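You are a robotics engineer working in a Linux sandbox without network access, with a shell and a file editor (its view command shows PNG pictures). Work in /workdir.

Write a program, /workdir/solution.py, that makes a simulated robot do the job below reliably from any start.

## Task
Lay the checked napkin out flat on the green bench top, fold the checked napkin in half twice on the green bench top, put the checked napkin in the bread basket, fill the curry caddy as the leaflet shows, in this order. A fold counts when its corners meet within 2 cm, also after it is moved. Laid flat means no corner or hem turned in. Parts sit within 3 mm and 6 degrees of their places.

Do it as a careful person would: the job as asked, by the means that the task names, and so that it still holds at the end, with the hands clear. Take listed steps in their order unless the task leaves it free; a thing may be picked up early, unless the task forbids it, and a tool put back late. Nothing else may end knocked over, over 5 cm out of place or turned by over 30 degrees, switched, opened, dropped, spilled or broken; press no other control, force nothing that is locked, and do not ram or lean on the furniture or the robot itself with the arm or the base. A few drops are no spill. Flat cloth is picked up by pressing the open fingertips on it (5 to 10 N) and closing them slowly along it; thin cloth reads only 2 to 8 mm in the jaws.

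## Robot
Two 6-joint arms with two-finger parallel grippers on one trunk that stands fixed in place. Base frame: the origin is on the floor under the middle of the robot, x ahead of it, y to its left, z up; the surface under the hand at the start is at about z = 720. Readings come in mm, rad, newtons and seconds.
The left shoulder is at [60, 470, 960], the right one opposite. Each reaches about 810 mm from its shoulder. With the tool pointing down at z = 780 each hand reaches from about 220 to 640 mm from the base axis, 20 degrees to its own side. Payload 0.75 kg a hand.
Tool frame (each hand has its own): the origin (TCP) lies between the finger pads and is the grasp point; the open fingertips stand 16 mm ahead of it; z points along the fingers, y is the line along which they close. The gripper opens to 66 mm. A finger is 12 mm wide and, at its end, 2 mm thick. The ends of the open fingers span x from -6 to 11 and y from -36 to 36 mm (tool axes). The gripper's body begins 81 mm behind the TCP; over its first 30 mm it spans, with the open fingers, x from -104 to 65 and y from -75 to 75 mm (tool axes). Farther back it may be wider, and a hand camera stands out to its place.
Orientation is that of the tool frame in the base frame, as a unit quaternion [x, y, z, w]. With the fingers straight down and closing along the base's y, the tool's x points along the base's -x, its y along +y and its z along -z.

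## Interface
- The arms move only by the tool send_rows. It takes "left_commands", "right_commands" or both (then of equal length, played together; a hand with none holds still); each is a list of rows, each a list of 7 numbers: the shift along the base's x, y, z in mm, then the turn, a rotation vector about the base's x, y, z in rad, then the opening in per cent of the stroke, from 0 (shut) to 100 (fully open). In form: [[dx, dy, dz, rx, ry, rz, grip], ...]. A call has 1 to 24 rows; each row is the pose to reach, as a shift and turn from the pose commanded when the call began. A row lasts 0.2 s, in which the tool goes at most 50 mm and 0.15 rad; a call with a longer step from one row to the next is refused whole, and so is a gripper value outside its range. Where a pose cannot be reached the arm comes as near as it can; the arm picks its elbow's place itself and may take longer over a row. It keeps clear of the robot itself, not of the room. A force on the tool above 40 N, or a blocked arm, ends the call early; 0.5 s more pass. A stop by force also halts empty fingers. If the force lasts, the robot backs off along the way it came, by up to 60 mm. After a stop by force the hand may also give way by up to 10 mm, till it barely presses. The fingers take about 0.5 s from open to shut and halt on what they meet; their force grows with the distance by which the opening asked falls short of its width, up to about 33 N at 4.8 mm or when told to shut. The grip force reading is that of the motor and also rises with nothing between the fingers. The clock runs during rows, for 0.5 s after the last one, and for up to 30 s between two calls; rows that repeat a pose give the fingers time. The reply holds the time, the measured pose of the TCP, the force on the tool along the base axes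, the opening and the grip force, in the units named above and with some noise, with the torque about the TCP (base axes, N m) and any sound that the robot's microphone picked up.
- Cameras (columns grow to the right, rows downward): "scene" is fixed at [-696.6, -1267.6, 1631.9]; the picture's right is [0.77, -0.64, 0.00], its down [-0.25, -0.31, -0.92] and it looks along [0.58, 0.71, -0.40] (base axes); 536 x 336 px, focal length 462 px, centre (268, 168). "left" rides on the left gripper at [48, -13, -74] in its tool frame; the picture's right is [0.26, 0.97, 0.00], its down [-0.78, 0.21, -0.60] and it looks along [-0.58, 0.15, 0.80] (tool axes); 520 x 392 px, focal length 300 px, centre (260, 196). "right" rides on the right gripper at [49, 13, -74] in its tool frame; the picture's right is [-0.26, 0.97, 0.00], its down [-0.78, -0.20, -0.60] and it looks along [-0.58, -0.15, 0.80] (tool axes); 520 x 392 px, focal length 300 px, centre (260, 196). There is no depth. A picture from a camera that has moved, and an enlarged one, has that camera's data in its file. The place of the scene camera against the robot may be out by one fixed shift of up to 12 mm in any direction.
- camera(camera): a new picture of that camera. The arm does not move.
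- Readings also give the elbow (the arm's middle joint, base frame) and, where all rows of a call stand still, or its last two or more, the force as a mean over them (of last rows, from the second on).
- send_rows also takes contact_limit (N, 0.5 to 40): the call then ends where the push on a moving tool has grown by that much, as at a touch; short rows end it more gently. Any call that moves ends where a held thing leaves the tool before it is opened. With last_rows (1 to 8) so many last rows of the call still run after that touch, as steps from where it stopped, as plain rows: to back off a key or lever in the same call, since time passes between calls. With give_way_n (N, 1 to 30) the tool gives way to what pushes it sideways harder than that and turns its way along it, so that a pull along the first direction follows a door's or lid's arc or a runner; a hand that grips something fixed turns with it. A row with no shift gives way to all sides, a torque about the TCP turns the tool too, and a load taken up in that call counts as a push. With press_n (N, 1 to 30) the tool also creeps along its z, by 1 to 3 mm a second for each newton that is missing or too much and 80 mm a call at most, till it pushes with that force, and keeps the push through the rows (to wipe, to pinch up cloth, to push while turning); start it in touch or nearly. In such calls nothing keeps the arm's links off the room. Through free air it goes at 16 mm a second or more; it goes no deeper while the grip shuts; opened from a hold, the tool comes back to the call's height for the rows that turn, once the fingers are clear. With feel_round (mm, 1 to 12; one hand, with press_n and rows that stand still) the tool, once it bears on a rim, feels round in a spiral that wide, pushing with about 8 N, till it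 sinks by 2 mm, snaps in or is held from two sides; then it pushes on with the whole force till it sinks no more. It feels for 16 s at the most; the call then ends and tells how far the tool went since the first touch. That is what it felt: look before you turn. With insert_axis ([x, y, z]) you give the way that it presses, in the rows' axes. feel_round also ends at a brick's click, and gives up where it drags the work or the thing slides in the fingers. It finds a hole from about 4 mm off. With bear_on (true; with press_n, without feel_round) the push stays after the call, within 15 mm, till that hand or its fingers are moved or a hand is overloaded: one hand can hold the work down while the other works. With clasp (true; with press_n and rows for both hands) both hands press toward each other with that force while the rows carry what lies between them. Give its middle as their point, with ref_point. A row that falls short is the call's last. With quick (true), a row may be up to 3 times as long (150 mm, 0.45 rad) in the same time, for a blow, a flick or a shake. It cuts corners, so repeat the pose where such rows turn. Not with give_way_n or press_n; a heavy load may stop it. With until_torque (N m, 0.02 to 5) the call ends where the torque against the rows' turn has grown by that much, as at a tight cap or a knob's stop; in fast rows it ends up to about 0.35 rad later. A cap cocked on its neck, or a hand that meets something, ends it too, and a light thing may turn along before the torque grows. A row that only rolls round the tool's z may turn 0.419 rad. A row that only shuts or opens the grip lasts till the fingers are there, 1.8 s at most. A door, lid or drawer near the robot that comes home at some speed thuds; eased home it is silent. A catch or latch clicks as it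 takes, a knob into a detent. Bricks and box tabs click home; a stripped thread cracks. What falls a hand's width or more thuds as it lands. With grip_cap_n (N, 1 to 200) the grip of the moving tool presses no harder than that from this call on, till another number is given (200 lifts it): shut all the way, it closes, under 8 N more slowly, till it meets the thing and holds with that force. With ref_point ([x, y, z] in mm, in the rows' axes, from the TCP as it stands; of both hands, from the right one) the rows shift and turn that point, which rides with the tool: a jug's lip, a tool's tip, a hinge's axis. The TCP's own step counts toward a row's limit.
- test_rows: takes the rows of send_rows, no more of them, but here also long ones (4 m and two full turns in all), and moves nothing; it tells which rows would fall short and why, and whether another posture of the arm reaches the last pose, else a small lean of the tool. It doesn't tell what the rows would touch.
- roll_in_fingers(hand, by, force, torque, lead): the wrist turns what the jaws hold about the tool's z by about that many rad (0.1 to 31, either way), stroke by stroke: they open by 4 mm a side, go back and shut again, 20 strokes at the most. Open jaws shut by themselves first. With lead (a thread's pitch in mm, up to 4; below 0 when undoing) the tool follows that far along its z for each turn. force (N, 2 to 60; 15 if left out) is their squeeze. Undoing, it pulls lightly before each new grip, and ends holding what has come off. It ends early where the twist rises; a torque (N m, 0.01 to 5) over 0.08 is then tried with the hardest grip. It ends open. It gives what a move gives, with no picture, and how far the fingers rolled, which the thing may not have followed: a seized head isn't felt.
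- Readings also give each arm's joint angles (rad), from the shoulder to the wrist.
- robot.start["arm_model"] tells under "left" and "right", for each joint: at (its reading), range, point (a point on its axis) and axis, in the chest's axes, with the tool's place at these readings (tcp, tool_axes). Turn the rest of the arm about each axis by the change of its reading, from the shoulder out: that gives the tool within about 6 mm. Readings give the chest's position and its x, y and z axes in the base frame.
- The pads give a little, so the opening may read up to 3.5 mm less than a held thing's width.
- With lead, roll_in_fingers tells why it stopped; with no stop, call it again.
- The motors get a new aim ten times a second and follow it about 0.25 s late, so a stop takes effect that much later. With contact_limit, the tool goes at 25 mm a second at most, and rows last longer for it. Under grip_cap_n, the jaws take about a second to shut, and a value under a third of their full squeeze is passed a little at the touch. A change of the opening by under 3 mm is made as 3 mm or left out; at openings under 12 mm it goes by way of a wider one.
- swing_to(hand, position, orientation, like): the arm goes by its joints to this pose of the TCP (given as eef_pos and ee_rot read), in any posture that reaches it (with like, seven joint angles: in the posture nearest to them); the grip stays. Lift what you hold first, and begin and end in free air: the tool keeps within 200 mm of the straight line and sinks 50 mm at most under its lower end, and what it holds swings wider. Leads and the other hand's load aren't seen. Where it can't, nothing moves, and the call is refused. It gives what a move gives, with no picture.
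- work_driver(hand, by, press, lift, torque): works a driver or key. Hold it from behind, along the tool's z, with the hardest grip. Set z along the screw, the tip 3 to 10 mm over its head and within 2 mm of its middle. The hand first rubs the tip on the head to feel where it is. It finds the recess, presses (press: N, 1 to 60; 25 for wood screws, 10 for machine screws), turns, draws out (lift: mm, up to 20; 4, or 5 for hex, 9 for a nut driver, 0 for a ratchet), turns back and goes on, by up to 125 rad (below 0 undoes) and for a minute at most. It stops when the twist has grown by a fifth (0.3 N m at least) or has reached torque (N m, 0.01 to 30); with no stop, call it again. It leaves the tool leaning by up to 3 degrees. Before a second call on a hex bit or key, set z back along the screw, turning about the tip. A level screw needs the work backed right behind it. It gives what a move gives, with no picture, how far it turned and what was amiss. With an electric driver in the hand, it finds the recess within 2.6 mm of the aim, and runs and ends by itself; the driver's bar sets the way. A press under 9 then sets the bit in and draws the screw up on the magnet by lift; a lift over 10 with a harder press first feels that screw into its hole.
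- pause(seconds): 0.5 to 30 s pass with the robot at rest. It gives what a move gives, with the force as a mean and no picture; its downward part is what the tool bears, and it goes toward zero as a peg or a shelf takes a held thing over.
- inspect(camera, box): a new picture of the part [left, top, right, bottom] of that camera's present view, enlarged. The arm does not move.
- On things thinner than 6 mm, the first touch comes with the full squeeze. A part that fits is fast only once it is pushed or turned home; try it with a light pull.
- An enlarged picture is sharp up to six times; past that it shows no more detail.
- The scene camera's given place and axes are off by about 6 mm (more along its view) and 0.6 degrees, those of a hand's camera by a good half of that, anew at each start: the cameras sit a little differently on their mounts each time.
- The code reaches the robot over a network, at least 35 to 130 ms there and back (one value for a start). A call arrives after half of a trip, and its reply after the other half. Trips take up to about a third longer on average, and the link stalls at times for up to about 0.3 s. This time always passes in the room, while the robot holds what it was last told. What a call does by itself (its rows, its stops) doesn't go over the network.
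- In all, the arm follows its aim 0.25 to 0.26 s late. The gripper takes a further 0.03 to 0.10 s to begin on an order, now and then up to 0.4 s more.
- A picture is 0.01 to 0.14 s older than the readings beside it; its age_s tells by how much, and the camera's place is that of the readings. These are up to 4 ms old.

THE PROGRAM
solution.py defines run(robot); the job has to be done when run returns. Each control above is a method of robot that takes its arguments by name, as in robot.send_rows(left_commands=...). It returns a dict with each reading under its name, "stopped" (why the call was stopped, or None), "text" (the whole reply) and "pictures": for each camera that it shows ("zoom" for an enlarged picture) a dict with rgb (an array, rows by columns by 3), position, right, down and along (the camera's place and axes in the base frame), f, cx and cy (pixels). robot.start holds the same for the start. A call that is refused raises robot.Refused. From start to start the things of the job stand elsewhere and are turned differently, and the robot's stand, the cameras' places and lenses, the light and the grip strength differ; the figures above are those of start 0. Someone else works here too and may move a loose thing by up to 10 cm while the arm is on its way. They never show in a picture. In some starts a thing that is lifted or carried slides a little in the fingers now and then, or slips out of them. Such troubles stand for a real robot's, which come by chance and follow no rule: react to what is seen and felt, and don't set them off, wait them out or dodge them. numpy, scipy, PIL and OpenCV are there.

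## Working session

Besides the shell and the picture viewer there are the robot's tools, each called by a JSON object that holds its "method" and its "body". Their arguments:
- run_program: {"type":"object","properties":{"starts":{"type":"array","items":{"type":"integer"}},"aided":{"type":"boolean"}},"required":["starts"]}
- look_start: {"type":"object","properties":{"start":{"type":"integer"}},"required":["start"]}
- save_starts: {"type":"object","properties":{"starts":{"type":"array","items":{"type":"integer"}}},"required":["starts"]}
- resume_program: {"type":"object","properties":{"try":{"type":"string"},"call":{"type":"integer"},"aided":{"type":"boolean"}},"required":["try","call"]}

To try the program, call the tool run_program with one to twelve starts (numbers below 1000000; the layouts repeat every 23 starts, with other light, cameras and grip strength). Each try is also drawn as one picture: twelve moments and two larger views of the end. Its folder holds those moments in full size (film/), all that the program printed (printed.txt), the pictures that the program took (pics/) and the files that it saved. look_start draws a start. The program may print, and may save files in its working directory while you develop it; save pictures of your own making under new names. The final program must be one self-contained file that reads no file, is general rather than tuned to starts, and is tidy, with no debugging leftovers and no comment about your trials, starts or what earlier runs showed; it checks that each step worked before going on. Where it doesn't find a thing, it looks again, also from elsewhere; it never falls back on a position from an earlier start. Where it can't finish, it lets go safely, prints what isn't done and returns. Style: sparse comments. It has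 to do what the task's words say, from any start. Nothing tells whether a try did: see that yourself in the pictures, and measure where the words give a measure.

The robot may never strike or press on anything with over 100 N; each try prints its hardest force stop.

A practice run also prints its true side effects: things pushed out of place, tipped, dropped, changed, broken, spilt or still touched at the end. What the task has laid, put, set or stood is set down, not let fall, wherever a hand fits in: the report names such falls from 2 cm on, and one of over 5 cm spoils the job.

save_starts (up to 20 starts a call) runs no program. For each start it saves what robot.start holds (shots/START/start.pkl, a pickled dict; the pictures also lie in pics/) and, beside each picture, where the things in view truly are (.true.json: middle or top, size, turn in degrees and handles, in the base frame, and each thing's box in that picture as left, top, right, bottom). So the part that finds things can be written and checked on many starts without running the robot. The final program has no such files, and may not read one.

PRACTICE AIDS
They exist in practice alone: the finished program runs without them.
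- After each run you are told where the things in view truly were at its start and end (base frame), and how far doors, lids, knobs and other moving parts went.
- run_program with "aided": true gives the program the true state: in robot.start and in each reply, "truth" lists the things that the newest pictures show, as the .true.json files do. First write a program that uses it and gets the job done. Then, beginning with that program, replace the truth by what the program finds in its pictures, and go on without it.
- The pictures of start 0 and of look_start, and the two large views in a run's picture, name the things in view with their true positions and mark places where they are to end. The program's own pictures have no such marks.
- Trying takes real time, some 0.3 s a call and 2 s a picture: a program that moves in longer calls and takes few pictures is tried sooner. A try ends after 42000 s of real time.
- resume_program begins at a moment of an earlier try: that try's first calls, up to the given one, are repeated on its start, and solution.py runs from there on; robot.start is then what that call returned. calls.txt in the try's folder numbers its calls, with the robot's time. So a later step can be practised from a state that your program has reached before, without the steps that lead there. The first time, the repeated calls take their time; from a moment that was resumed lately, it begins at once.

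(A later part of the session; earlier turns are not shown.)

```bash
cd /workdir && cat src/e_cloth.py src/d_bench.py src/g_basket.py
```

```text
# ---------------------------------------------------------------- seeing the napkin

FINE = 2.0
GRID = np.dstack(np.meshgrid(np.arange(120, 740, FINE), np.arange(-500, 440, FINE), indexing="ij"))
CHECK = 35.0
PINCH = 60.0
HEM_INSET = 41.0


def on_grid(field, xy, outside=0.0):
    return sample(field, (np.asarray(xy)[..., ::-1] - GRID[0, 0, ::-1]) / FINE, outside)


class Cloth:
    """The napkin's outline and weave as seen from above; earlier views count first."""

    def __init__(self, views, bench, height=2.0):
        cover, self.dye = np.zeros((2, *GRID.shape[:2]), np.float32)
        self.unseen = np.ones(GRID.shape[:2], bool)
        for v in views:
            uv = v.pixels(GRID, height)
            new = self.unseen & (sample(v.free, uv) > 0.99)
            cover[new] = sample(v.mask("napkin"), uv)[new]
            self.dye[new] = 1 - np.exp(-sample(v.a, uv)[new])
            self.unseen &= ~new
        mask = (cover > 0.5) & (on_map(bench.to_leaflet, GRID) > 6) & (bench.to_caddy(GRID) > 4)
        for key in set(LOOSE) & set(bench.parts):
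            for xy in (bench.parts[key], views[0].onto(views[0].pixels(bench.parts[key], ROUND[key[0]][1]), height)):
                mask &= np.linalg.norm(GRID - xy, axis=2) > 27
        mask = cv2.morphologyEx(mask.astype(np.uint8), cv2.MORPH_CLOSE, disc(3))
        self.mask = ndimage.binary_fill_holes(largest(opened(mask, 3), self.dye > 0.55))
        self.points = GRID[self.mask]
        self.area = len(self.points) * FINE ** 2 / NAPKIN ** 2
        self.found = self.area > 0.06
        if not self.found:
            return
        self.middle = self.points.mean(0)
        self.depth = FINE * (ndimage.distance_transform_edt(self.mask) - ndimage.distance_transform_edt(~self.mask))
        line = max(cv2.findContours(self.mask.astype(np.uint8), cv2.RETR_EXTERNAL, cv2.CHAIN_APPROX_NONE)[0], key=len)
        self.outline = GRID[line[:, 0, 1], line[:, 0, 0]]
        hidden = on_grid(cv2.dilate((self.unseen & (GRID[..., 0] > bench.front + 8)).astype(np.uint8), disc(5)), self.outline) > 0
        self.hidden = self.outline[hidden].mean(0) if hidden.sum() > 3 else None

    def distance(self, xy):
        return -on_grid(self.depth, xy, -999.0)

    def hem_likeness(self, edge, inward):
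        """How much the weave inside each edge point looks like flat cloth that ends in a hem there."""
        deep, along = [g.ravel() for g in np.meshgrid(np.arange(3, 72, 3.0), np.arange(-18, 19, 3.0))]
        across = inward[:, ::-1] * vec(-1, 1)
        xy = edge[:, None] + deep[:, None] * inward[:, None] + along[:, None] * across[:, None]
        dye = on_grid(self.dye, xy)
        dye -= dye.mean(1, keepdims=True)
        rows, columns = [dye @ np.exp(2j * math.pi * u / CHECK) / len(u) for u in (deep, along)]
        flat = np.clip(4 * abs(rows) * abs(columns) / (dye.var(1) + 1e-6) / 0.8, 0, 1)
        # a hem runs along the middle of a stripe
        return flat, flat * np.cos(np.angle(rows)) ** 4

    def holds(self):
        """Places to pinch just inside the outline: edge point, inward direction, flatness and hem likeness."""
        line = ndimage.gaussian_filter1d(self.outline, 1.0, axis=0, mode="wrap")
        along = np.roll(line, -7, 0) - np.roll(line, 7, 0)
        inward = along[:, ::-1] * vec(-1, 1) / (np.linalg.norm(along, axis=1, keepdims=True) + 1e-9)
        inward *= np.sign((self.distance(line - 5 * inward) - self.distance(line + 5 * inward)).sum())
        edge, inward = (line - inward * FINE / 2)[::2], inward[::2]
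        tips = [edge + inward * (HEM_INSET + k * PINCH / 2) for k in (-1, 0, 1)]
        fits = (self.distance(tips[0]) < -7) & (self.distance(tips[1]) < -14) & (self.distance(tips[2]) < -12)
        edge, inward = edge[fits], inward[fits]
        return (edge, inward, *self.hem_likeness(edge, inward))

    def weave_shift(self, view, xy, facing):
        """How far the checks round xy lie, in a close picture, from where they were seen from above."""
        axes = rz(facing)[:2, :2]
        local = np.dstack(np.meshgrid(*[np.arange(-44, 45, 2.0)] * 2)).reshape(-1, 2)
        points = xy + local @ axes.T
        uv = view.pixels(points, 2)
        keep = (sample(view.free, uv) > 0.99) & (self.distance(points) < -8)
        if keep.sum() < 250:
            return np.zeros(2)
        phase = local[keep] * 2 * math.pi / CHECK
        dyes = np.c_[1 - np.exp(-sample(view.a, uv)), on_grid(self.dye, points)][keep]
        fit = np.linalg.lstsq(np.c_[np.cos(phase), np.sin(phase), np.ones(len(phase))], dyes, rcond=None)[0]
        waves = fit[:2] + 1j * fit[2:4]
        return axes @ np.angle(waves[:, 0] / waves[:, 1]) * CHECK / (2 * math.pi)

    def box(self):
        """Corners of the smallest rectangle round the napkin."""
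        (x, y), (a, b), turn = cv2.minAreaRect(self.outline.astype(np.float32))
        return cv2.boxPoints(((x, y), (a + FINE, b + FINE), turn)).astype(float)

    def sides(self):
        box = self.box()
        return sorted([box[1] - box[0], box[2] - box[1]], key=norm)

    def turn(self):
        return angle(self.sides()[1])

    def is_flat(self):
        return bool(self.area > 0.92 and norm(self.sides()[0]) > NAPKIN - 16 and (self.distance(self.box()) < 15).all())

    def is_folded(self, length):
        """Whether the layers lie on each other as a rectangle that long and half a napkin wide."""
        wide, long = map(norm, self.sides())
        return bool(NAPKIN / 2 - 22 < wide < NAPKIN / 2 + 10 and length - 22 < long < length + 14
                    and (self.distance(self.box()) < 20).all())

    def corners(self):
        """The outline's farthest point toward each corner of its box."""
        box = self.box()
        outward = [unit(unit(box[i] - box[i - 1]) + unit(box[i] - box[i - 3])) for i in range(4)]
        return np.array([self.outline[np.argmax(self.outline @ d)] + d * FINE for d in outward])


# ---------------------------------------------------------------- the bench and what stands on it

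CELL = 4.0
MAP = np.dstack(np.meshgrid(np.arange(120, 820, CELL), np.arange(-640, 820, CELL), indexing="ij"))
LOOSE = [(kind, colour) for kind in ("pot", "lid") for colour in COLOURS]
CADDY_HALF = (110.0, 38.0)
NAPKIN = 330.0


def disc(cells):
    return cv2.getStructuringElement(cv2.MORPH_ELLIPSE, (cells, cells))


def opened(mask, cells):
    return cv2.morphologyEx(mask.astype(np.uint8), cv2.MORPH_OPEN, disc(cells)) > 0


def largest(mask, weight=None):
    count, label = cv2.connectedComponents(mask.astype(np.uint8), connectivity=4)
    size = np.bincount(label.ravel(), (mask if weight is None else mask & weight).ravel(), count)
    return (label == size.argmax()) & mask


def filled_hull(mask):
    out = np.zeros(mask.shape, np.uint8)
    if mask.any():
        cv2.fillConvexPoly(out, cv2.convexHull(np.argwhere(mask)[:, ::-1].astype(np.int32)), 1)
    return out > 0


def distance_to(mask):
    return CELL * (ndimage.distance_transform_edt(~mask) - ndimage.distance_transform_edt(mask))


def on_map(field, xy):
    return sample(field, (np.asarray(xy)[..., 1::-1] - MAP[0, 0, ::-1]) / CELL, 999.0)


class Bench:
    """The bench top as a map, with the places of the things on it."""

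    def __init__(self, views, parts, basket):
        self.parts, self.basket = parts, basket
        free = np.zeros(MAP.shape[:2], bool)
        for v in views:
            uv = v.pixels(MAP)
            seen = (sample(v.free, uv) > 0.99) & (np.linalg.norm(MAP - v.p[:2], axis=2) < 1.3 * (v.p[2] - BENCH))
            free |= seen & (sample(v.mask("bench"), uv) > 0.9)
        top = filled_hull(largest(opened(free, 5)))
        self.front = float(np.median(MAP[top.argmax(0), 0, 0][top.any(0)])) + 8
        self.to_wall = distance_to(~top[len(top) // 2][None].repeat(len(top), 0))
        known = self.to_parts(MAP) < 12
        known |= self.to_caddy(MAP) < 12
        known |= box_distance(MAP, basket, BASKET / 2) < 15
        holes = opened(top & ~free & ~known, 7)
        # the leaflet is the large thing at the back
        back = largest(holes, MAP[..., 0] > 700)
        self.to_leaflet = distance_to(filled_hull(back & (MAP[..., 0] > 560)))
        self.work = self.work_place()
        self.cloth = None

    def note(self, view):
        """Takes over the places of the pots and lids in a picture, and tells which they are."""
        found = {}
        for key, (xy, *_) in find_parts(view).items():
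            raised = view.onto(view.pixels(xy, ROUND[key[0]][1]), SEATED[key[0]])
            if key in LOOSE and on_map(self.to_leaflet, xy) > 0:
                found[key] = raised if self.to_caddy(raised) < -8 else xy
        self.parts.update(found)
        return found

    def note_caddy(self, view):
        """Follows the caddy, with what stands in it, to where the picture shows its board."""
        last = self.caddy()
        wood = opened(sample(view.mask("wood"), view.pixels(MAP, 12)) > 0.5, 2) & (self.to_leaflet > 5)
        board = largest(cv2.dilate(wood.astype(np.uint8), disc(5)) > 0, wood & (self.to_caddy(MAP) < 110)) & wood
        if board.sum() < 150:
            return False
        centre, size, turn = cv2.minAreaRect(MAP[board].astype(np.float32))
        if abs(max(size) - 2 * CADDY_HALF[0]) > 20 or abs(min(size) - 2 * CADDY_HALF[1]) > 15:
            return False
        turn = wrap(math.radians(turn + 90 * (size[1] > size[0])) - last[2], math.pi)
        self.parts.update({k: centre + rz(turn)[:2, :2] @ (xy - last[:2])
                           for k, xy in self.parts.items() if self.to_caddy(xy) < 0})
        return True

    def caddy(self):
        rings = np.array([self.parts["ring", c] for c in COLOURS])
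        return np.r_[rings.mean(0), angle(rings[2] - rings[0])]

    def to_caddy(self, xy):
        return box_distance(xy, self.caddy(), CADDY_HALF)

    def to_parts(self, xy, but=None):
        others = [self.parts[k] for k in LOOSE if k in self.parts and k != but] + [vec(9999, 0)]
        return np.linalg.norm(np.asarray(xy)[..., None, :] - np.array(others), axis=-1).min(-1) - 25

    def headroom(self, h, tip, r):
        """How far the hand and forearm stay from the walls and the leaflet, which slopes back."""
        balls = hand_balls(h, tip, r)
        height = balls[:, 2] - BENCH - balls[:, 3] / 2
        leaflet = on_map(self.to_leaflet, balls[:, :2] - np.outer(np.minimum(0.33 * height, 80), (1, 0)))
        return float((np.minimum(np.maximum(leaflet, height - 260), on_map(self.to_wall, balls)) - balls[:, 3]).min())

    def work_place(self):
        """Where the open napkin has most room, near the middle between the arms."""
        rim = np.array([p for u in np.linspace(-1, 1, 17) for p in ((u, 1), (1, u))]) * NAPKIN / 2
        places = [vec(x, y) for x in np.arange(395, 460, 5.0) for y in np.arange(-60, 70, 5.0)]
        return max(places, key=lambda c: min(self.to_caddy(c + rim).min(), 40)
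                   + min(on_map(self.to_leaflet, c + rim).min(), 18)
                   + 3 * min(c[0] - NAPKIN / 2 - self.front, 4) - 0.1 * abs(c[1] - 20) - 0.1 * c[0])


# ---------------------------------------------------------------- the basket

BASKET_WALL = 108.0


class Basket:
    """Slides the basket with the right hand, to make room for the napkin and back again."""

    def __init__(self, rig, bench):
        self.rig, self.bench = rig, bench
        self.moved = np.zeros(3)

    def find(self):
        rig, last = self.rig, self.bench.basket
        rig.rise(HANDS, 125)
        edges = []
        for shift in ((0, 0), (0, -110), (0, 110), (100, 0), (-100, 0)):
            rig.swing({"right": viewpoint("right", last[:2] + shift, 430)})
            view = rig.look("right")
            edges.append((view, basket_edge(view)))
            pose = fit_basket(edges)
            if pose is not None:
                self.bench.basket = np.r_[pose[:2], last[2] + wrap(pose[2] - last[2], math.pi / 2)]
                return self.bench.basket
        raise Failed("the basket was not found")

    def wall_grip(self, start, goal, cloth):
        """A function from the basket's pose to the hand's, for the handiest place on its wall."""
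        def grip(side, along, flip, lean):
            def pose(at, height):
                out = heading(at[2] + side)
                xy = at[:2] + out * BASKET_WALL + perp(out) * along
                return above(xy, height), tool(at[2] + side + flip, lean)
            return pose

        options = []
        for side, along, flip, lean in itertools.product(
                np.arange(4) * math.pi / 2, (0, -45, 45), (math.pi / 2, -math.pi / 2), (0, 0.25, -0.25)):
            pose = grip(side, along, flip, lean)
            ends = [pose(at, z) for at in (start, goal) for z in (12, 100)]
            turn = max(abs(joints_at("right", *p)[5]) for p in ends)
            if turn < 2.2 and all(can_reach("right", *p) and self.bench.headroom("right", *p) > 10 for p in ends):
                room = min(float(cloth.distance(ends[0][0][:2])), 45)
                options.append((room - 0.15 * abs(along) - 30 * abs(lean) - 3 * turn, len(options), pose))
        if not options:
            raise Failed("the basket is out of reach")
        return max(options)[2]

    def slide(self, goal, cloth):
        rig = self.rig
        for _ in range(4):
            start = self.find()
            if norm((goal - start)[:2]) < 15 and abs(goal[2] - start[2]) < 0.14:
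                return
            pose = self.wall_grip(start, goal, cloth)
            rig.swing({"right": (*pose(start, 100), 50)})
            rig.go("right", pose(start, 48))
            if rig.go("right", pose(start, 25), pose(start, 13), step=12):
                rig.set_grip({"right": 0}, grip_cap_n=15)
                if rig.opening("right") > 2:
                    rig.go("right", *[pose(start + (goal - start) * t, 15) for t in (0.25, 0.5, 0.75, 1, 1)], step=20)
                    self.moved += goal - start
                rig.set_grip({"right": 30})
        raise Failed("the basket could not be slid to its place")

    def make_room(self, work, cloth):
        start = self.bench.basket
        edge = work[1] - NAPKIN / 2
        if start[1] + BASKET / 2 * (abs(math.cos(start[2])) + abs(math.sin(start[2]))) - 8 > edge - 35:
            self.place = self.find()
            x, y, yaw = self.place
            self.slide(vec(x, min(y, edge - 50 - BASKET / 2), yaw - wrap(yaw, math.pi / 2)), cloth)

    def put_back(self, cloth):
        if self.moved.any():
            self.slide(self.place, cloth)
            self.moved[:] = 0
```

```bash
cd /workdir && cat exp/trace.py exp/t4.py exp/t7.py build.sh
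```

```text
import sys, os, pickle, time
START = int(os.getcwd().split('start')[-1].split('_')[0]) if 'start' in os.getcwd() else -1
class Tee:
    def __init__(s): s.f=open('log.txt','w')
    def write(s,x): s.f.write(x); s.f.flush()
    def flush(s): pass
np.set_printoptions(precision=1,suppress=True,linewidth=250)
STACK=[]
class Spy:
    def __init__(s,robot): s.r=robot; s.start=robot.start; s.Refused=robot.Refused; s.log=[]; s.n=0; s.tag=''; s.truth=robot.start.get('truth'); s.t=robot.start.get('time_s',0); s.T={}; s.fmax=0; s.times=[]; s.t0=time.time()
    def __getattr__(s,name):
        def call(**k):
            if s.t>G.get('limit',1e9): G['limit']=1e9; raise TimeUp
            t0=time.time(); r=getattr(s.r,name)(**k); s.n+=1
            s.times.append((s.n,name,'.'.join(STACK[-2:]),r.get('time_s',s.t)-s.t,time.time()-t0)); s.t=r.get('time_s',s.t)
            if r.get('truth'): s.truth=r['truth']; s.T.update({t['name']:t for t in s.truth})
            for p in (r.get('pictures') or {}).values():
                p=dict(p); rgb=p.pop('rgb'); p['jpg']=cv2.imencode('.png',np.asarray(rgb,np.uint8))[1]
                p.update(cam=k.get('camera'),truth=r.get('truth'),tag=s.tag or '.'.join(STACK[-2:]),n=s.n,t=s.t); s.log.append(p)
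            if name=='send_rows':
                extra=[l[:260] for l in r['text'].split('\n') if l and not l.startswith(('time_s','left_','right_','chest','left joints','right joints','stops so far','head pan'))]
                if extra: print('   ! call',s.n,'t=%.1f'%s.t,'.'.join(STACK[-2:]),extra)
            return r
        return call
G={}
def brief(x):
    if isinstance(x,Cloth): return 'Cloth(%.2f)'%x.area
    if isinstance(x,dict): return '{'+' '.join(f'{brief(k)}:{brief(v)}' for k,v in x.items())+'}'
    if isinstance(x,(tuple,list)): return '('+' '.join(map(brief,x))+')'
    if isinstance(x,(float,np.floating)): return '%.2f'%x
    if isinstance(x,np.ndarray): return str(x) if x.size<5 else 'M'
    return str(x) if isinstance(x,(str,int,bool,np.bool_,type(None))) else '_'
def traced(cls,name,after=None,quiet=False):
    f=getattr(cls,name)
    def w(self,*a,**k):
        spy=G['spy']; STACK.append(name); n0=spy.n; r='EXC'
        try: r=f(self,*a,**k); return r
        finally:
            if not quiet: print(' '*len(STACK)+f'{name} #{n0}-{spy.n} t={spy.t:.0f}',brief(a)[:150],'->',brief(r)[:200])
            if after: after(self,a,r)
            STACK.pop()
    setattr(cls,name,w)
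def napkin_truth(tag=''):
    for t in G['spy'].truth or []:
        if 'own_corners' in t:
            C=np.array(t['own_corners'],float); d=lambda i,j:int(norm(C[i]-C[j]))
            print('NAP',tag,'#%d'%G['spy'].n,(C-vec(0,0,720)).astype(int).tolist(),t['lies_open'],'top',t['top_z']-720,'sides',[d(i,i-3) for i in range(4)],'diag',d(0,2),d(1,3))
def scene(tag,c=None,r=260):
    spy=G['spy']; old,spy.tag=spy.tag,tag
    if 'scene' not in G: G['scene']=spy.start.get('pictures',{}).get('scene') or spy.camera(camera='scene')['pictures']['scene']
    p=G['scene']; X=(vec(400,30,860) if c is None else c)-p['position']; z=X@p['along']; u=p['cx']+p['f']*(X@p['right'])/z; v=p['cy']+p['f']*(X@p['down'])/z; k=p['f']*r/z
    spy.inspect(camera='scene',box=[int(x) for x in (max(0,u-k*1.33),max(0,v-k),min(536,u+k*1.33),min(336,v+k))]); spy.tag=old; napkin_truth(tag)
def snap(tag,hands=HANDS):
    spy=G['spy']; old,spy.tag=spy.tag,tag
    for h in hands: spy.camera(camera=h)
    spy.tag=old
def show(tag,hands=HANDS):
    g=G['rig']; print('   ',tag,*[f"{h[0]} {g.pose(h)[0]-vec(0,0,720)} F{np.array(g.read.get(h+'_mean force',g.read[h+'_force']))} o{g.opening(h)}" for h in hands])
def part_truth(key):
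    for n,t in G['spy'].T.items():
        w=n.split()
        if (w[-1],w[0])==tuple(key): return np.r_[t['centre'][:2],t['centre'][2]-720]
def save_state():
    g=G['rig']; pickle.dump(dict(x={h:g.arms[h].x for h in HANDS},bench=dict(G['bench'].__dict__,cloth=None) if 'bench' in G else None,extra=G.get('extra')),open('state.pkl','wb'))
def load_state(rig,path):
    S=pickle.load(open(path,'rb')); b=Bench.__new__(Bench); b.__dict__=S['bench']
    for h in HANDS: rig.arms[h].x=S['x'][h]
    G['bench']=b; G['extra']=S.get('extra'); return b
def run(robot):
    sys.stdout=Tee(); G['spy']=Spy(robot); G['rig']=rig=Rig(G['spy'])
    try: body(rig)
    except Exception:
        import traceback; traceback.print_exc(file=sys.stdout); print('EXCEPTION',file=sys.stderr)
    save_state(); pickle.dump(G['spy'].log,open('log.pkl','wb')); pickle.dump(G['spy'].times,open('times.pkl','wb')); print('END t=%.0f real %.0f'%(G['spy'].t,time.time()-G['spy'].t0))
traced(Parts,'spot',lambda s,a,r:None if r is None or isinstance(r,str) or part_truth(a[0]) is None else print('      vs truth',r-vec(0,0,720)-part_truth(a[0])))
for n in ('search','pick','move_aside','seat','aim','sits','park','find_caddy','set_down'): traced(Parts,n)
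for n in ('find','slide'): traced(Basket,n)
traced(Napkin,'look',lambda s,a,r:(napkin_truth('look'),None if isinstance(r,str) else print('     seen',r.corners().round().astype(int).tolist(),'box',np.linalg.norm(r.sides(),axis=1),'gaps',r.distance(r.box()))))
for n in ('pull','make_room','spread','first_fold','second_fold','stow','drop'): traced(Napkin,n)
traced(Hold,'pinch',lambda s,a,r:(print('     spots',brief(s.spots),'leans',brief(s.leans),'floor',brief(s.floor)),show('up',s.hands),snap('up',s.hands),napkin_truth('up')),quiet=True)
traced(Hold,'stretch',lambda s,a,r:(print('     gap %.0f'%s.gap),scene('hang')),quiet=True)
traced(Rig,'press',lambda s,a,r:show('touch',a[0]),quiet=True)
class TimeUp(Exception): pass
def caddy_truth():
    for n,t in G['spy'].T.items():
        if n.endswith('caddy'): return {c:np.array(t['centre'][:2])+(k-1)*72*heading(math.radians(t['yaw'])) for k,c in enumerate(COLOURS)}
traced(Cloth,'weave_shift')
def true_corners():
    return np.array([t['own_corners'] for t in G['spy'].truth if 'own_corners' in t][0],float)[:,:2]
def true3():
    return np.array([t['own_corners'] for t in G['spy'].truth if 'own_corners' in t][0],float)
def true_open():
    return [t['lies_open'] for t in G['spy'].truth if 'own_corners' in t][0]
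_lay=Hold.lay_fold
def lay(self,*a):
    scene('hang2'); _lay(self,*a)
Hold.lay_fold=lay
traced(Napkin,'widen'); traced(Napkin,'lobe_spots')
_lay=Napkin.lay_folded
def lay(self,hold,*a):
    scene('hang2'); _lay(self,hold,*a)
Napkin.lay_folded=lay
_move=Rig.move
def move(self,goals,*a,**k):
    if STACK[-1:]==['pinch'] and 'fold' in ''.join(STACK) and len(next(iter(goals.values())))==3: snap('near',list(goals))
    return _move(self,goals,*a,**k)
Rig.move=move
_shake=Napkin.shake
def shake(self,hold,hang):
    if START%2 and G['area']>.6: _shake(self,hold,hang); scene('shaken')
Napkin.shake=shake
_so=Napkin.smooth_out
def so(self,hands,*a):
    snap('low',hands); _so(self,hands,*a); show('drawn',hands)
Napkin.smooth_out=so
def true_open():
    return [t['lies_open'] for t in G['spy'].truth if 'own_corners' in t][0]
def body(rig):
    G['bench']=bench=survey(rig); print('survey t=%.0f'%G['spy'].t,len(bench.parts),bench.front,bench.work,bench.basket); save_state()
    parts=Parts(rig,bench); basket=Basket(rig,bench); nap=Napkin(rig,bench,parts,basket)
    nap.widenings=1 if START%3==0 else 2
    G['limit']=380
    cloth=nap.look(); basket.make_room(nap.work,cloth); cloth=nap.make_room(cloth); save_state()
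    for turn in range(12):
        if true_open()>.965 or G['spy'].t>255: break
        G['area']=cloth.area
        try: nap.unfold(cloth,turn)
        except Slipped: nap.drop()
        cloth=nap.look()
    if true_open()<.9: return
    for f in (nap.first_fold,nap.second_fold):
        f(cloth); cloth=nap.look()
    nap.stow(cloth); rig.swing({'right':viewpoint('right',bench.basket[:2],400)}); snap('end',['right']); napkin_truth('end')
def body(rig):
    bench=load_state(rig,'/workdir/runs/019_start8/state.pkl')
    parts=Parts(rig,bench); basket=Basket(rig,bench); nap=Napkin(rig,bench,parts,basket)
    C=np.array([[572,-135],[261,-122],[259,207],[577,185.]]); near=C[[2,1]]
    cloth=nap.look()
    n=-perp(unit(near[0]-near[1])); m=(near[0]+near[1])/2+168*n
    hold=Hold(rig,side_by_side(m,angle(n),240)); hold.pinch(cloth); nap.fold(hold,vec(400,55),.6)
    cloth=nap.look(); print('BASE',G['spy'].n)
    for press,rows in ((14,6),(24,10),(7,3)):
        C0=true3(); facing=wrap(cloth.turn(),math.pi); mid=cloth.corners().mean(0)
        hold=Hold(rig,side_by_side(mid,facing,NARROW),['left'])
        try: hold.pinch(cloth,press=press,rows=rows)
        except Slipped: print('SLIPPED')
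        else:
            hold.carry((mid,80,facing),step=24); snap('high'); napkin_truth('high')
            moved=((C0-true3())[:,:2]@heading(facing))*np.sign((C0[:,:2]-mid)@heading(facing)); print('TEST',press,rows,moved)
            if moved.min()>.65*moved.max() or rows==3: break
        hold.carry((mid,4,facing),step=20); rig.press(HANDS,12); rig.set_grip({h:60 for h in HANDS},5,press_n=12,**DOWN); rig.lift(HANDS,90)
        cloth=nap.look()
    nap.fold(hold,vec(385,110),0.0)
    cloth=nap.look(); print('BASE2',G['spy'].n)
    if not cloth.area<.32: return
    start=basket.find(); basket.slide(vec(370,-115,start[2]-wrap(start[2],math.pi/2)),cloth); print('BASE3',G['spy'].n)
    nap.stow(cloth); rig.home(); basket.find(); napkin_truth('end')
#!/bin/bash
# build.sh [exp file]: no argument = final program
cd /workdir
if [ -z "$1" ]; then cat src/[a-z]_*.py > solution.py; else cat src/[a-z]_*.py exp/trace.py exp/$1.py > solution.py; fi
python3 -m py_compile solution.py && wc -l solution.py
```

```bash
cd /workdir && cat src/f_parts.py; cat tools/mock.py; cat tools/sh.py tools/sub.py tools/dev.py
```

```text
# ---------------------------------------------------------------- pots and lids

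# how far the fingertips reach down past the measured circle
GRIP_DEPTH = {"pot": 23.0, "lid": -5.0}
GRIP_WIDTH = {"pot": (38.0, 53.0), "lid": (8.0, 19.0)}
# how deep each part goes into its seat
SEAT_DEPTH = {"pot": 12.0, "lid": 6.0}
KNOB_RADIUS, KNOB_HEIGHT = 8.0, 13.5
PART_LEANS = (0, 0.12, -0.12, 0.24, -0.24, 0.36, -0.36, 0.48)


class Parts:
    """Finds, lifts and sets down pots and lids with the left hand."""

    def __init__(self, rig, bench):
        self.rig, self.bench = rig, bench

    def clear(self, tip, r):
        return can_reach("left", tip, r) and self.bench.headroom("left", tip, r) > 6

    def travel(self, tip, r, opening, quick=True):
        rig = self.rig
        rig.rise(["left"], 125)
        a, b = joints_at("left", *rig.pose("left")), joints_at("left", tip, r)
        direct = all(self.clear(*pose_at("left", a + (b - a) * t)) for t in (0.25, 0.5, 0.75))
        if not (direct and rig.swing({"left": (tip, r, opening)}, quick)):
            rig.swing({"left": (*HOME["left"][:2], opening)}, quick)
            rig.swing({"left": (tip, r, opening)}, quick)

    def attitude(self, xy, key, leans=PART_LEANS):
        """The turn of the hand with most room at xy, as (room, yaw, lean)."""
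        bench, options = self.bench, []
        toward = bearing("left", xy)
        for lean in leans:
            for yaw in toward + np.arange(-2.4, 2.41, 0.2):
                r = tool(yaw, lean)
                if not (self.clear(above(xy, 12), r) and can_reach("left", above(xy, 125), r)):
                    continue
                fingers = xy + np.outer([-48, -36, 36, 48], perp(heading(yaw)))
                room = min(bench.to_parts(fingers, key).min() - 8, bench.headroom("left", above(xy, 12), r) - 4, 18)
                if bench.to_caddy(xy) > 0:
                    room = min(room, bench.to_caddy(fingers).min() - 4)
                if bench.cloth:
                    room = min(room, np.maximum(bench.cloth.distance(fingers), -10).min() + 4)
                options.append((room - 12 * abs(lean) - 2.5 * abs(yaw - toward), yaw, lean))
            if options and max(options)[0] > 12:
                break
        return max(options, default=None)

    def in_caddy(self, key):
        return self.bench.to_caddy(self.bench.parts[key]) < 0

    def spot(self, key, near, view, on_pot=False):
        """The middle of a part's circle in space, with its distance taken from its size."""
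        radius, height = ROUND[key[0]][0], near[2] - BENCH
        fit = fit_round(view, *key, near[:2], height, reach=10.0)
        if fit is not None and on_pot:
            fit = fit_edge(view, fit[0], radius, height, 6, 0.09)
        if fit is None or fit[2] < 0.4 or abs(fit[1] / radius - 1) > 0.14:
            return None
        return view.p + (above(fit[0], height) - view.p) * radius / fit[1]

    def search(self, key):
        """Looks for a part from above, first where it was last seen."""
        bench = self.bench
        last = [bench.parts[key]] if key in bench.parts else []
        for xy in last + [vec(x, y) for y in (420, 230, 540, 30) for x in (340, 520)]:
            self.travel(*viewpoint("left", xy, 400))
            if key in bench.note(self.rig.look("left")):
                return
        raise Failed("the %s %s was not found" % key[::-1])

    def find_caddy(self):
        for shift in ((0, 0), (0, 90), (0, -90), (-90, 0)):
            self.travel(*viewpoint("left", self.bench.caddy()[:2] + shift, 430))
            if self.bench.note_caddy(self.rig.look("left")):
                return
        raise Failed("the caddy was not found")

    def holds(self, kind):
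        return GRIP_WIDTH[kind][0] < self.rig.opening("left") < GRIP_WIDTH[kind][1]

    def pick(self, key, leans=PART_LEANS):
        """Takes a part up. Returns the hand's lean and where the part's circle lies from the fingertips."""
        rig, kind, lost = self.rig, key[0], key not in self.bench.parts
        for _ in range(7):
            if lost:
                self.search(key)
            raised = self.in_caddy(key)
            at = above(self.bench.parts[key], SEATED[kind] + 3 if raised else ROUND[kind][1])
            best = self.attitude(at[:2], key, leans) or self.attitude(at[:2], key)
            if best is None:
                raise Failed("the %s %s is out of reach" % key[::-1])
            r = tool(*best[1:])
            self.travel(at - (135 + BENCH - at[2]) * r[:, 2], r, STROKE)
            at = self.spot(key, at, rig.look("left"), raised and kind == "lid")
            if at is not None:
                rig.go("left", (at - (30 if kind == "pot" else 42) * r[:, 2], r), step=35)
                at = self.spot(key, at, rig.look("left"), raised and kind == "lid")
            lost = at is None
            if lost:
                continue
            self.bench.parts[key] = at[:2]
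            # the pads meet the part 8 mm behind the fingertips
            tip = at - (GRIP_DEPTH[kind] - 8) * UP + 8 * r[:, 2]
            rig.go("left", (tip - 26 * r[:, 2], r, STROKE if kind == "pot" else 36))
            if rig.settle("left", tip, r, 2.0):
                rig.set_grip({"left": 0}, grip_cap_n=30)
            tip, r = rig.pose("left")
            if self.holds(kind):
                rig.go("left", (tip + 25 * UP, r), (above(tip, 125), r), step=30)
                if self.holds(kind):
                    return best[2], (at - tip) @ r * vec(1, 0, 1)
            rig.set_grip({"left": STROKE})
        raise Failed("the %s %s could not be lifted" % key[::-1])

    def set_down(self, key, tip, r, depth=0.0):
        """Lowers the held part to its place, feels for its seat if it stays on the rim, and lets go."""
        rig, kind = self.rig, key[0]
        rig.glide("left", tip + (depth + 4) * UP, r, (30, 15, 7, 2.5, 0) if depth else (25, 0))
        rig.touch(["left"], 3, 7 if depth else 4)
        if kind == "pot" and depth and rig.pose("left")[0][2] > tip[2] + 6:
            rig.set_grip({"left": 0}, 2, press_n=5, feel_round=4, **DOWN)
        rig.set_grip({"left": 62 if kind == "pot" else 34}, 2)
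        tip, r = rig.pose("left")
        rig.go("left", (tip - 30 * r[:, 2], r), (tip - 70 * r[:, 2], r, STROKE), step=30)

    def parking(self, key, lean):
        """A free place for a part, out of the napkin's way, and the hand's turn there."""
        bench = self.bench
        places = MAP[::3, ::3].reshape(-1, 2)
        places = places[(places[:, 1] > bench.work[1] + NAPKIN / 2 + 85) & (places[:, 0] > max(bench.front + 45, 265))]
        room = np.min([bench.to_parts(places, key) - 25, bench.to_caddy(places) - 20,
                       on_map(bench.to_wall, places) - 60, on_map(bench.to_leaflet, places) - 70], 0)
        if bench.cloth:
            room = np.minimum(room, bench.cloth.distance(places) - 30)
        for i in np.argsort(0.03 * np.linalg.norm(places - bench.parts[key], axis=1) - np.minimum(room, 35))[:120]:
            best = room[i] > 8 and self.attitude(places[i], key, (0,)) and self.attitude(places[i], key, (lean,))
            if best:
                return places[i], tool(*best[1:])
        raise Failed("there is no room to put the %s %s aside" % key[::-1])

    def park(self, key, lean, offset):
        xy, r = self.parking(key, lean)
        tip = above(xy, ROUND[key[0]][1]) - r @ offset
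        self.travel(above(tip, 125), r, 0, quick=False)
        if not self.holds(key[0]):
            self.search(key)
            return False
        self.set_down(key, tip, r)
        self.bench.parts[key] = xy
        return True

    def move_aside(self, key):
        if not any(self.park(key, *self.pick(key)) for _ in range(4)):
            raise Failed("the %s %s could not be put aside" % key[::-1])

    def sighting(self, target, yaw, lean):
        """A pose from which the target shows just beyond the held part."""
        shift, turn = self.rig.arms["left"].lens()
        for more, height in itertools.product((0, 0.1, 0.2, 0.3, -0.1), (135, 160)):
            r = tool(yaw, lean + more)
            ray, to_tip = r @ turn @ vec(0, -0.56, 1), TIP * r[:, 2] - r @ shift
            tip = target + to_tip - ray * (target[2] + to_tip[2] - BENCH - height) / ray[2]
            if self.clear(tip, r):
                return tip, r
        return None

    def aim(self, key, under, lean, offset):
        """Looks at the seat and at the part in the fingers. Returns the part's goal and the hand's turn and tip there."""
        rig = self.rig
        target = above(self.bench.parts[under], SEATED[under[0]])
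        best = self.attitude(target[:2], key, (lean,))
        pose = best and self.sighting(target, *best[1:])
        if not pose:
            return None
        self.travel(*pose, 0, quick=False)
        view, (tip, r) = rig.look("left"), rig.pose("left")
        seen, target = self.spot(key, tip + r @ offset, view), self.spot(under, target, view)
        if target is None:
            return None
        offset = offset if seen is None else (seen - tip) @ r
        goal, r = target + (SEATED[key[0]] - SEATED[under[0]]) * UP, tool(*best[1:])
        return goal, r, goal - r @ offset

    def sits(self, key, goal):
        view = self.rig.look("left")
        seen = self.spot(key, goal, view, key[0] == "lid")
        if seen is None:
            self.search(key)
            return False
        self.bench.parts[key] = seen[:2]
        if key[0] == "pot":
            return norm((seen - goal)[:2]) < 3.5 and seen[2] - goal[2] < 9
        knob = fit_edge(view, seen[:2], KNOB_RADIUS, seen[2] - BENCH + KNOB_HEIGHT, 4, 0.09)[0]
        return norm((seen - goal)[:2]) < 4 and seen[2] - goal[2] < 4 and norm(knob - seen[:2]) < 1.6

    def seat(self, key):
        """Puts a pot in its ring or a lid on its pot. One that does not sit is first stood on the bench again."""
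        under = ("ring" if key[0] == "pot" else "pot", key[1])
        for _ in range(7):
            leans = [a for a in PART_LEANS if self.attitude(self.bench.parts[under], key, (a,))]
            held = self.pick(key, leans)
            plan = None if self.in_caddy(key) else self.aim(key, under, *held)
            if not self.holds(key[0]):
                self.search(key)
            elif plan is None:
                self.park(key, *held)
                self.find_caddy()
            else:
                self.set_down(key, plan[2], plan[1], SEAT_DEPTH[key[0]])
                self.bench.parts[key] = plan[0][:2]
                if self.sits(key, plan[0]):
                    return
        raise Failed("the %s %s does not sit in its place" % key[::-1])

    def fill_caddy(self):
        for key in LOOSE:
            self.seat(key)
# dry run of solution.py against a kinematic stand-in (catches crashes, refusals, unreachable rows)
import sys,os,runpy,copy
sys.path.insert(0,'/workdir/tools')
from dev import *
S=int(sys.argv[1]); d=f'/tmp/mock_start{S}'; os.makedirs(d,exist_ok=True); os.chdir(d)
L=pickle.load(open(f'/workdir/runs/006_start{S}/log.pkl','rb')); cal=pickle.load(open('/workdir/cal006.pkl','rb'))[S]
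arms={h:Arm(h) for h in HANDS}
for h in HANDS: arms[h].x=cal[h]
srcs=[(View(arms[p['cam']],p),p) for p in L if p['cam']!='scene' and p['f']<301]
class Robot:
    class Refused(Exception): pass
    def __init__(s):
        s.start=pickle.load(open(f'/workdir/shots/{S}/start.pkl','rb'))
        s.truth=copy.deepcopy(L[-1]['truth']); T={}
        for p in L:
            for t in p['truth'] or []: T[t['name']]=copy.deepcopy(t)
        s.truth=list(T.values()); s.start['truth']=s.truth
        s.cmd={h:(np.array(s.start[h+'_eef_pos'],float),tool(0)) for h in HANDS}; s.g={h:66. for h in HANDS}; s.t=0; s.shut=0; s.cap=0; s.w=46
        if os.environ.get('FLAT'):
            for t in s.truth:
                if 'own_corners' in t: t['own_corners']=[[590,-128,721],[269,-121,721],[270,207,721],[584,189,721]]
    def reply(s,text=''):
        r=dict(time_s=s.t,stopped=None,text=text,truth=s.truth,pictures={})
        for h in HANDS:
            r.update({h+'_eef_pos':list(s.cmd[h][0]),h+'_ee_rot':list(Rotation.from_matrix(s.cmd[h][1]).as_quat()),h+'_force':[0,0,0],h+'_mean force':[0,0,0],h+'_moment':[0,0,0],h+'_opening':max(s.width(h),s.g[h]),h+'_grasp_force':33.})
        return r
    def width(s,h): return 2. if not s.cap or s.cap>100 else 8. if h=='right' else s.w
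    def send_rows(s,**k):
        s.cap=k.get('grip_cap_n',s.cap)
        if k.get('grip_cap_n')==30: s.w=46. if s.g['left']>50 else 13.
        for h in HANDS:
            rows=k.get(h+'_commands')
            if rows is None: continue
            R=np.array(rows,float); assert 1<=len(R)<=24 and R.shape[1]==7 and np.isfinite(R).all()
            D=np.diff(np.vstack([np.zeros(6),R[:,:6]]),axis=0); m=3 if k.get('quick') else 1
            assert np.linalg.norm(D[:,:3],axis=1).max()<=50*m and np.linalg.norm(D[:,3:],axis=1).max()<=.15*m+.002 and R[:,6].min()>=0 and R[:,6].max()<=100,R
            p0,r0=s.cmd[h]
            for row in R:
                p,r=p0+row[:3],rot(row[3:6])@r0
                q=ik(h,p,r)
                if (q<LOW+.02).any() or (q>HIGH-.02).any() or q[2]<.33 or q[4]<.2: print('MOCK near limit',h,p,ik(h,p,r),NS['STACK'][-2:],[f.name for f in __import__('traceback').extract_stack()[-9:-4]],file=sys.stderr)
            if k.get('press_n'): p=p.copy(); p[2]=736
            s.cmd[h]=p,r; s.g[h]=R[-1,6]*.66; n=len(R)
        s.t+=n*.2+.5
        return s.reply()
    def pause(s,seconds): s.t+=seconds; return s.reply()
    def camera(s,camera): return s.inspect(camera,None)
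    def inspect(s,camera,box):
        if camera=='scene': return dict(pictures={'scene':s.start['pictures']['scene']},truth=s.truth,stopped=None,text='')
        h=camera; p,r=s.cmd[h]; m=arms[h].mount; c=r@m[1]
        z=1 if box is None else 520/(box[2]-box[0]); b=box or [0,0]
        pic=dict(position=p+r@m[0],right=c[:,0],down=c[:,1],along=c[:,2],f=300.2*z,cx=(260-b[0])*z,cy=(196-b[1])*z,rgb=np.zeros((392,520,3),np.uint8))
        v=View(arms[h],pic); uv=np.dstack(np.meshgrid(np.arange(520.),np.arange(392.))); xy=v.onto(uv,8)
        w,q=min(srcs,key=lambda a:norm(a[0].p-v.p)+600*norm(a[0].r[:,2]-v.r[:,2]) if norm(a[0].p-v.p)<30 else 1000+norm(a[0].onto(vec(260,150))-xy[150,260])-a[0].p[2]*.7+900)
        pic['rgb']=np.asarray(q['rgb']) if norm(w.p-v.p)<25 and box is None else sample(np.asarray(q['rgb']),w.pixels(xy,8)).astype(np.uint8)
        return dict(pictures={h if box is None else 'zoom':pic},truth=s.truth,stopped=None,text='')
r=Robot(); NS={}; exec(compile(open('/workdir/solution.py').read(),'solution.py','exec'),NS)
def tolerant(cls,name):
    f=getattr(NS[cls],name)
    def w(*a,**k):
        try: return f(*a,**k)
        except NS['Failed'] as e: print('MOCK ignores',e)
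    setattr(NS[cls],name,w)
for c in (('Basket','slide'),('Parts','seat'),('Parts','move_aside'))[:3]: tolerant(*c)
ST=dict(rect=(vec(425,35),0.02,(330,330)) if os.environ.get('FLAT') else None)
def setrect(c,t,size):
    ST['rect']=(c,t,size); a,b=heading(t)*size[0]/2,perp(heading(t))*size[1]/2
    for q in r.truth:
        if 'own_corners' in q: q['own_corners']=[[*p,721] for p in (c+a-b,c-a-b,c-a+b,c+a+b)]; q['lies_open']=size[0]*size[1]/330**2
class Fake:
    def __init__(s):
        g=np.dstack(np.meshgrid(np.arange(0,900.),np.arange(-600,700.))); c,t,size=ST['rect']; u=(g-c)@rz(t)[:2,:2]+np.array(size)/2
        s.m=((u>0)&(u<size)).all(2); s.a=s.m*(.2+.45*(((u-5)%35.4)<17.7).sum(2)); s.free=np.ones(s.m.shape)
    def pixels(s,xy,h=0): return np.asarray(xy)-(0,-600)
    def onto(s,uv,h=0): return uv+(0,-600)
    def mask(s,k): return s.m
_ci=NS['Cloth'].__init__
NS['Cloth'].__init__=lambda s,views,*a,**k:_ci(s,[Fake()] if ST['rect'] else views,*a,**k)
_lf,_le=NS['Hold'].lay_fold,NS['Hold'].lay_edge
def lf(s,end,f,*a,**k): _lf(s,end,f,*a,**k); setrect(end+58*heading(f),f,(165,330 if s.gap>150 else 165))
def le(s,end,f,way,*a,**k):
    _le(s,end,f,way,*a,**k)
    if s.turned: setrect(end+16*heading(f),f,(165,165))
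    else: setrect(end-way*88*heading(f),f,(330,330))
NS['Hold'].lay_fold,NS['Hold'].lay_edge=lf,le
_sl=NS['Basket'].slide
def sl(s,goal,*a,**k): _sl(s,goal,*a,**k); s.bench.basket=goal
NS['Basket'].slide=sl
NS['run'](r); print('mock time',r.t,file=sys.stderr)
# sh.py run 'starts' 'regex on "cam tag"' cols w
import sys,re; sys.path.insert(0,'/workdir/tools')
from dev import *
ims=[];lab=[]
for s in sys.argv[2].split(','):
    d=glob.glob(f'/workdir/runs/{sys.argv[1]}_*start{s}')+glob.glob(f'/workdir/runs/{sys.argv[1]}_*start{s}_*')
    for p in load(d[0]+'/log.pkl'):
        name=f"{p['cam']} {p['tag']}"
        if re.search(sys.argv[3],name):
            ims.append(cv2.resize(bgr(p),(520,392)) if p['cam']!='scene' else bgr(p)); lab.append(f"{s} {name} #{p['n']}")
print(len(ims)); mont(ims,'/workdir/view/a.png',int(sys.argv[4]),int(sys.argv[5]),lab)
def sub(name,old,new,n=1):
    path=name if name.startswith('/') else '/workdir/src/'+name
    s=open(path).read(); assert old in s,(path,old); open(path,'w').write(s.replace(old,new) if n==0 else s.replace(old,new,n))
def between(name,a,b,new):
    path=name if name.startswith('/') else '/workdir/src/'+name
    s=open(path).read(); i=s.index(a); j=len(s) if b is None else s.index(b,i); open(path,'w').write(s[:i]+new+s[j:])
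import sys,pickle,glob,os,time,json
sys.path.insert(0,'/workdir/tools')
from mont import mont
for _f in sorted(glob.glob('/workdir/src/[a-z]_*.py')): exec(compile(open(_f).read(),_f,'exec'))
np.set_printoptions(precision=2,suppress=True,linewidth=200)
def truth_parts(truth):
    o={}
    for t in truth:
        n=t['name'].split()
        if n[-1] in('pot','lid'): o[n[-1],n[0]]=np.array(t['centre'][:2])
        if t['name']=='bread basket': o['basket']=np.r_[t['centre'][:2],math.radians(t['yaw'])]
        if n[-1]=='caddy':
            for k,c in enumerate(COLOURS): o['ring',c]=np.array(t['centre'][:2])+(k-1)*72*heading(math.radians(t['yaw']))
    return o
def bgr(p): return np.asarray(p['rgb'])[...,::-1].astype(np.uint8).copy()

def load(path):
    L=pickle.load(open(path,'rb'))
    for p in L:
        if 'jpg' in p: p['rgb']=cv2.imdecode(p.pop('jpg'),1)
    return L
def run_state(d):
    S=load(d+'/state.pkl'); arms={h:Arm(h) for h in HANDS}
    for h in HANDS: arms[h].x=S['x'][h]
    b=Bench.__new__(Bench); b.__dict__=S['bench']; return arms,b
def looks(d):
    """(Cloth, napkin truth, zoom pic, views) of every Napkin.look picture pair"""
    arms,b=run_state(d); L=load(d+'/log.pkl'); out=[]
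    for p,q in zip(L,L[1:]):
        if p['cam']=='left' and p['tag'].endswith('look') and p['f']<310 and q['f']>310 and q['cam']=='left':
            w=View(arms['left'],p); z=View(arms['left'],q,w.tint); T=[t for t in q['truth'] or [] if 'own_corners' in t]
            out.append((Cloth([z,w],b),T[0] if T else None,q,[z,w]))
    return out
```

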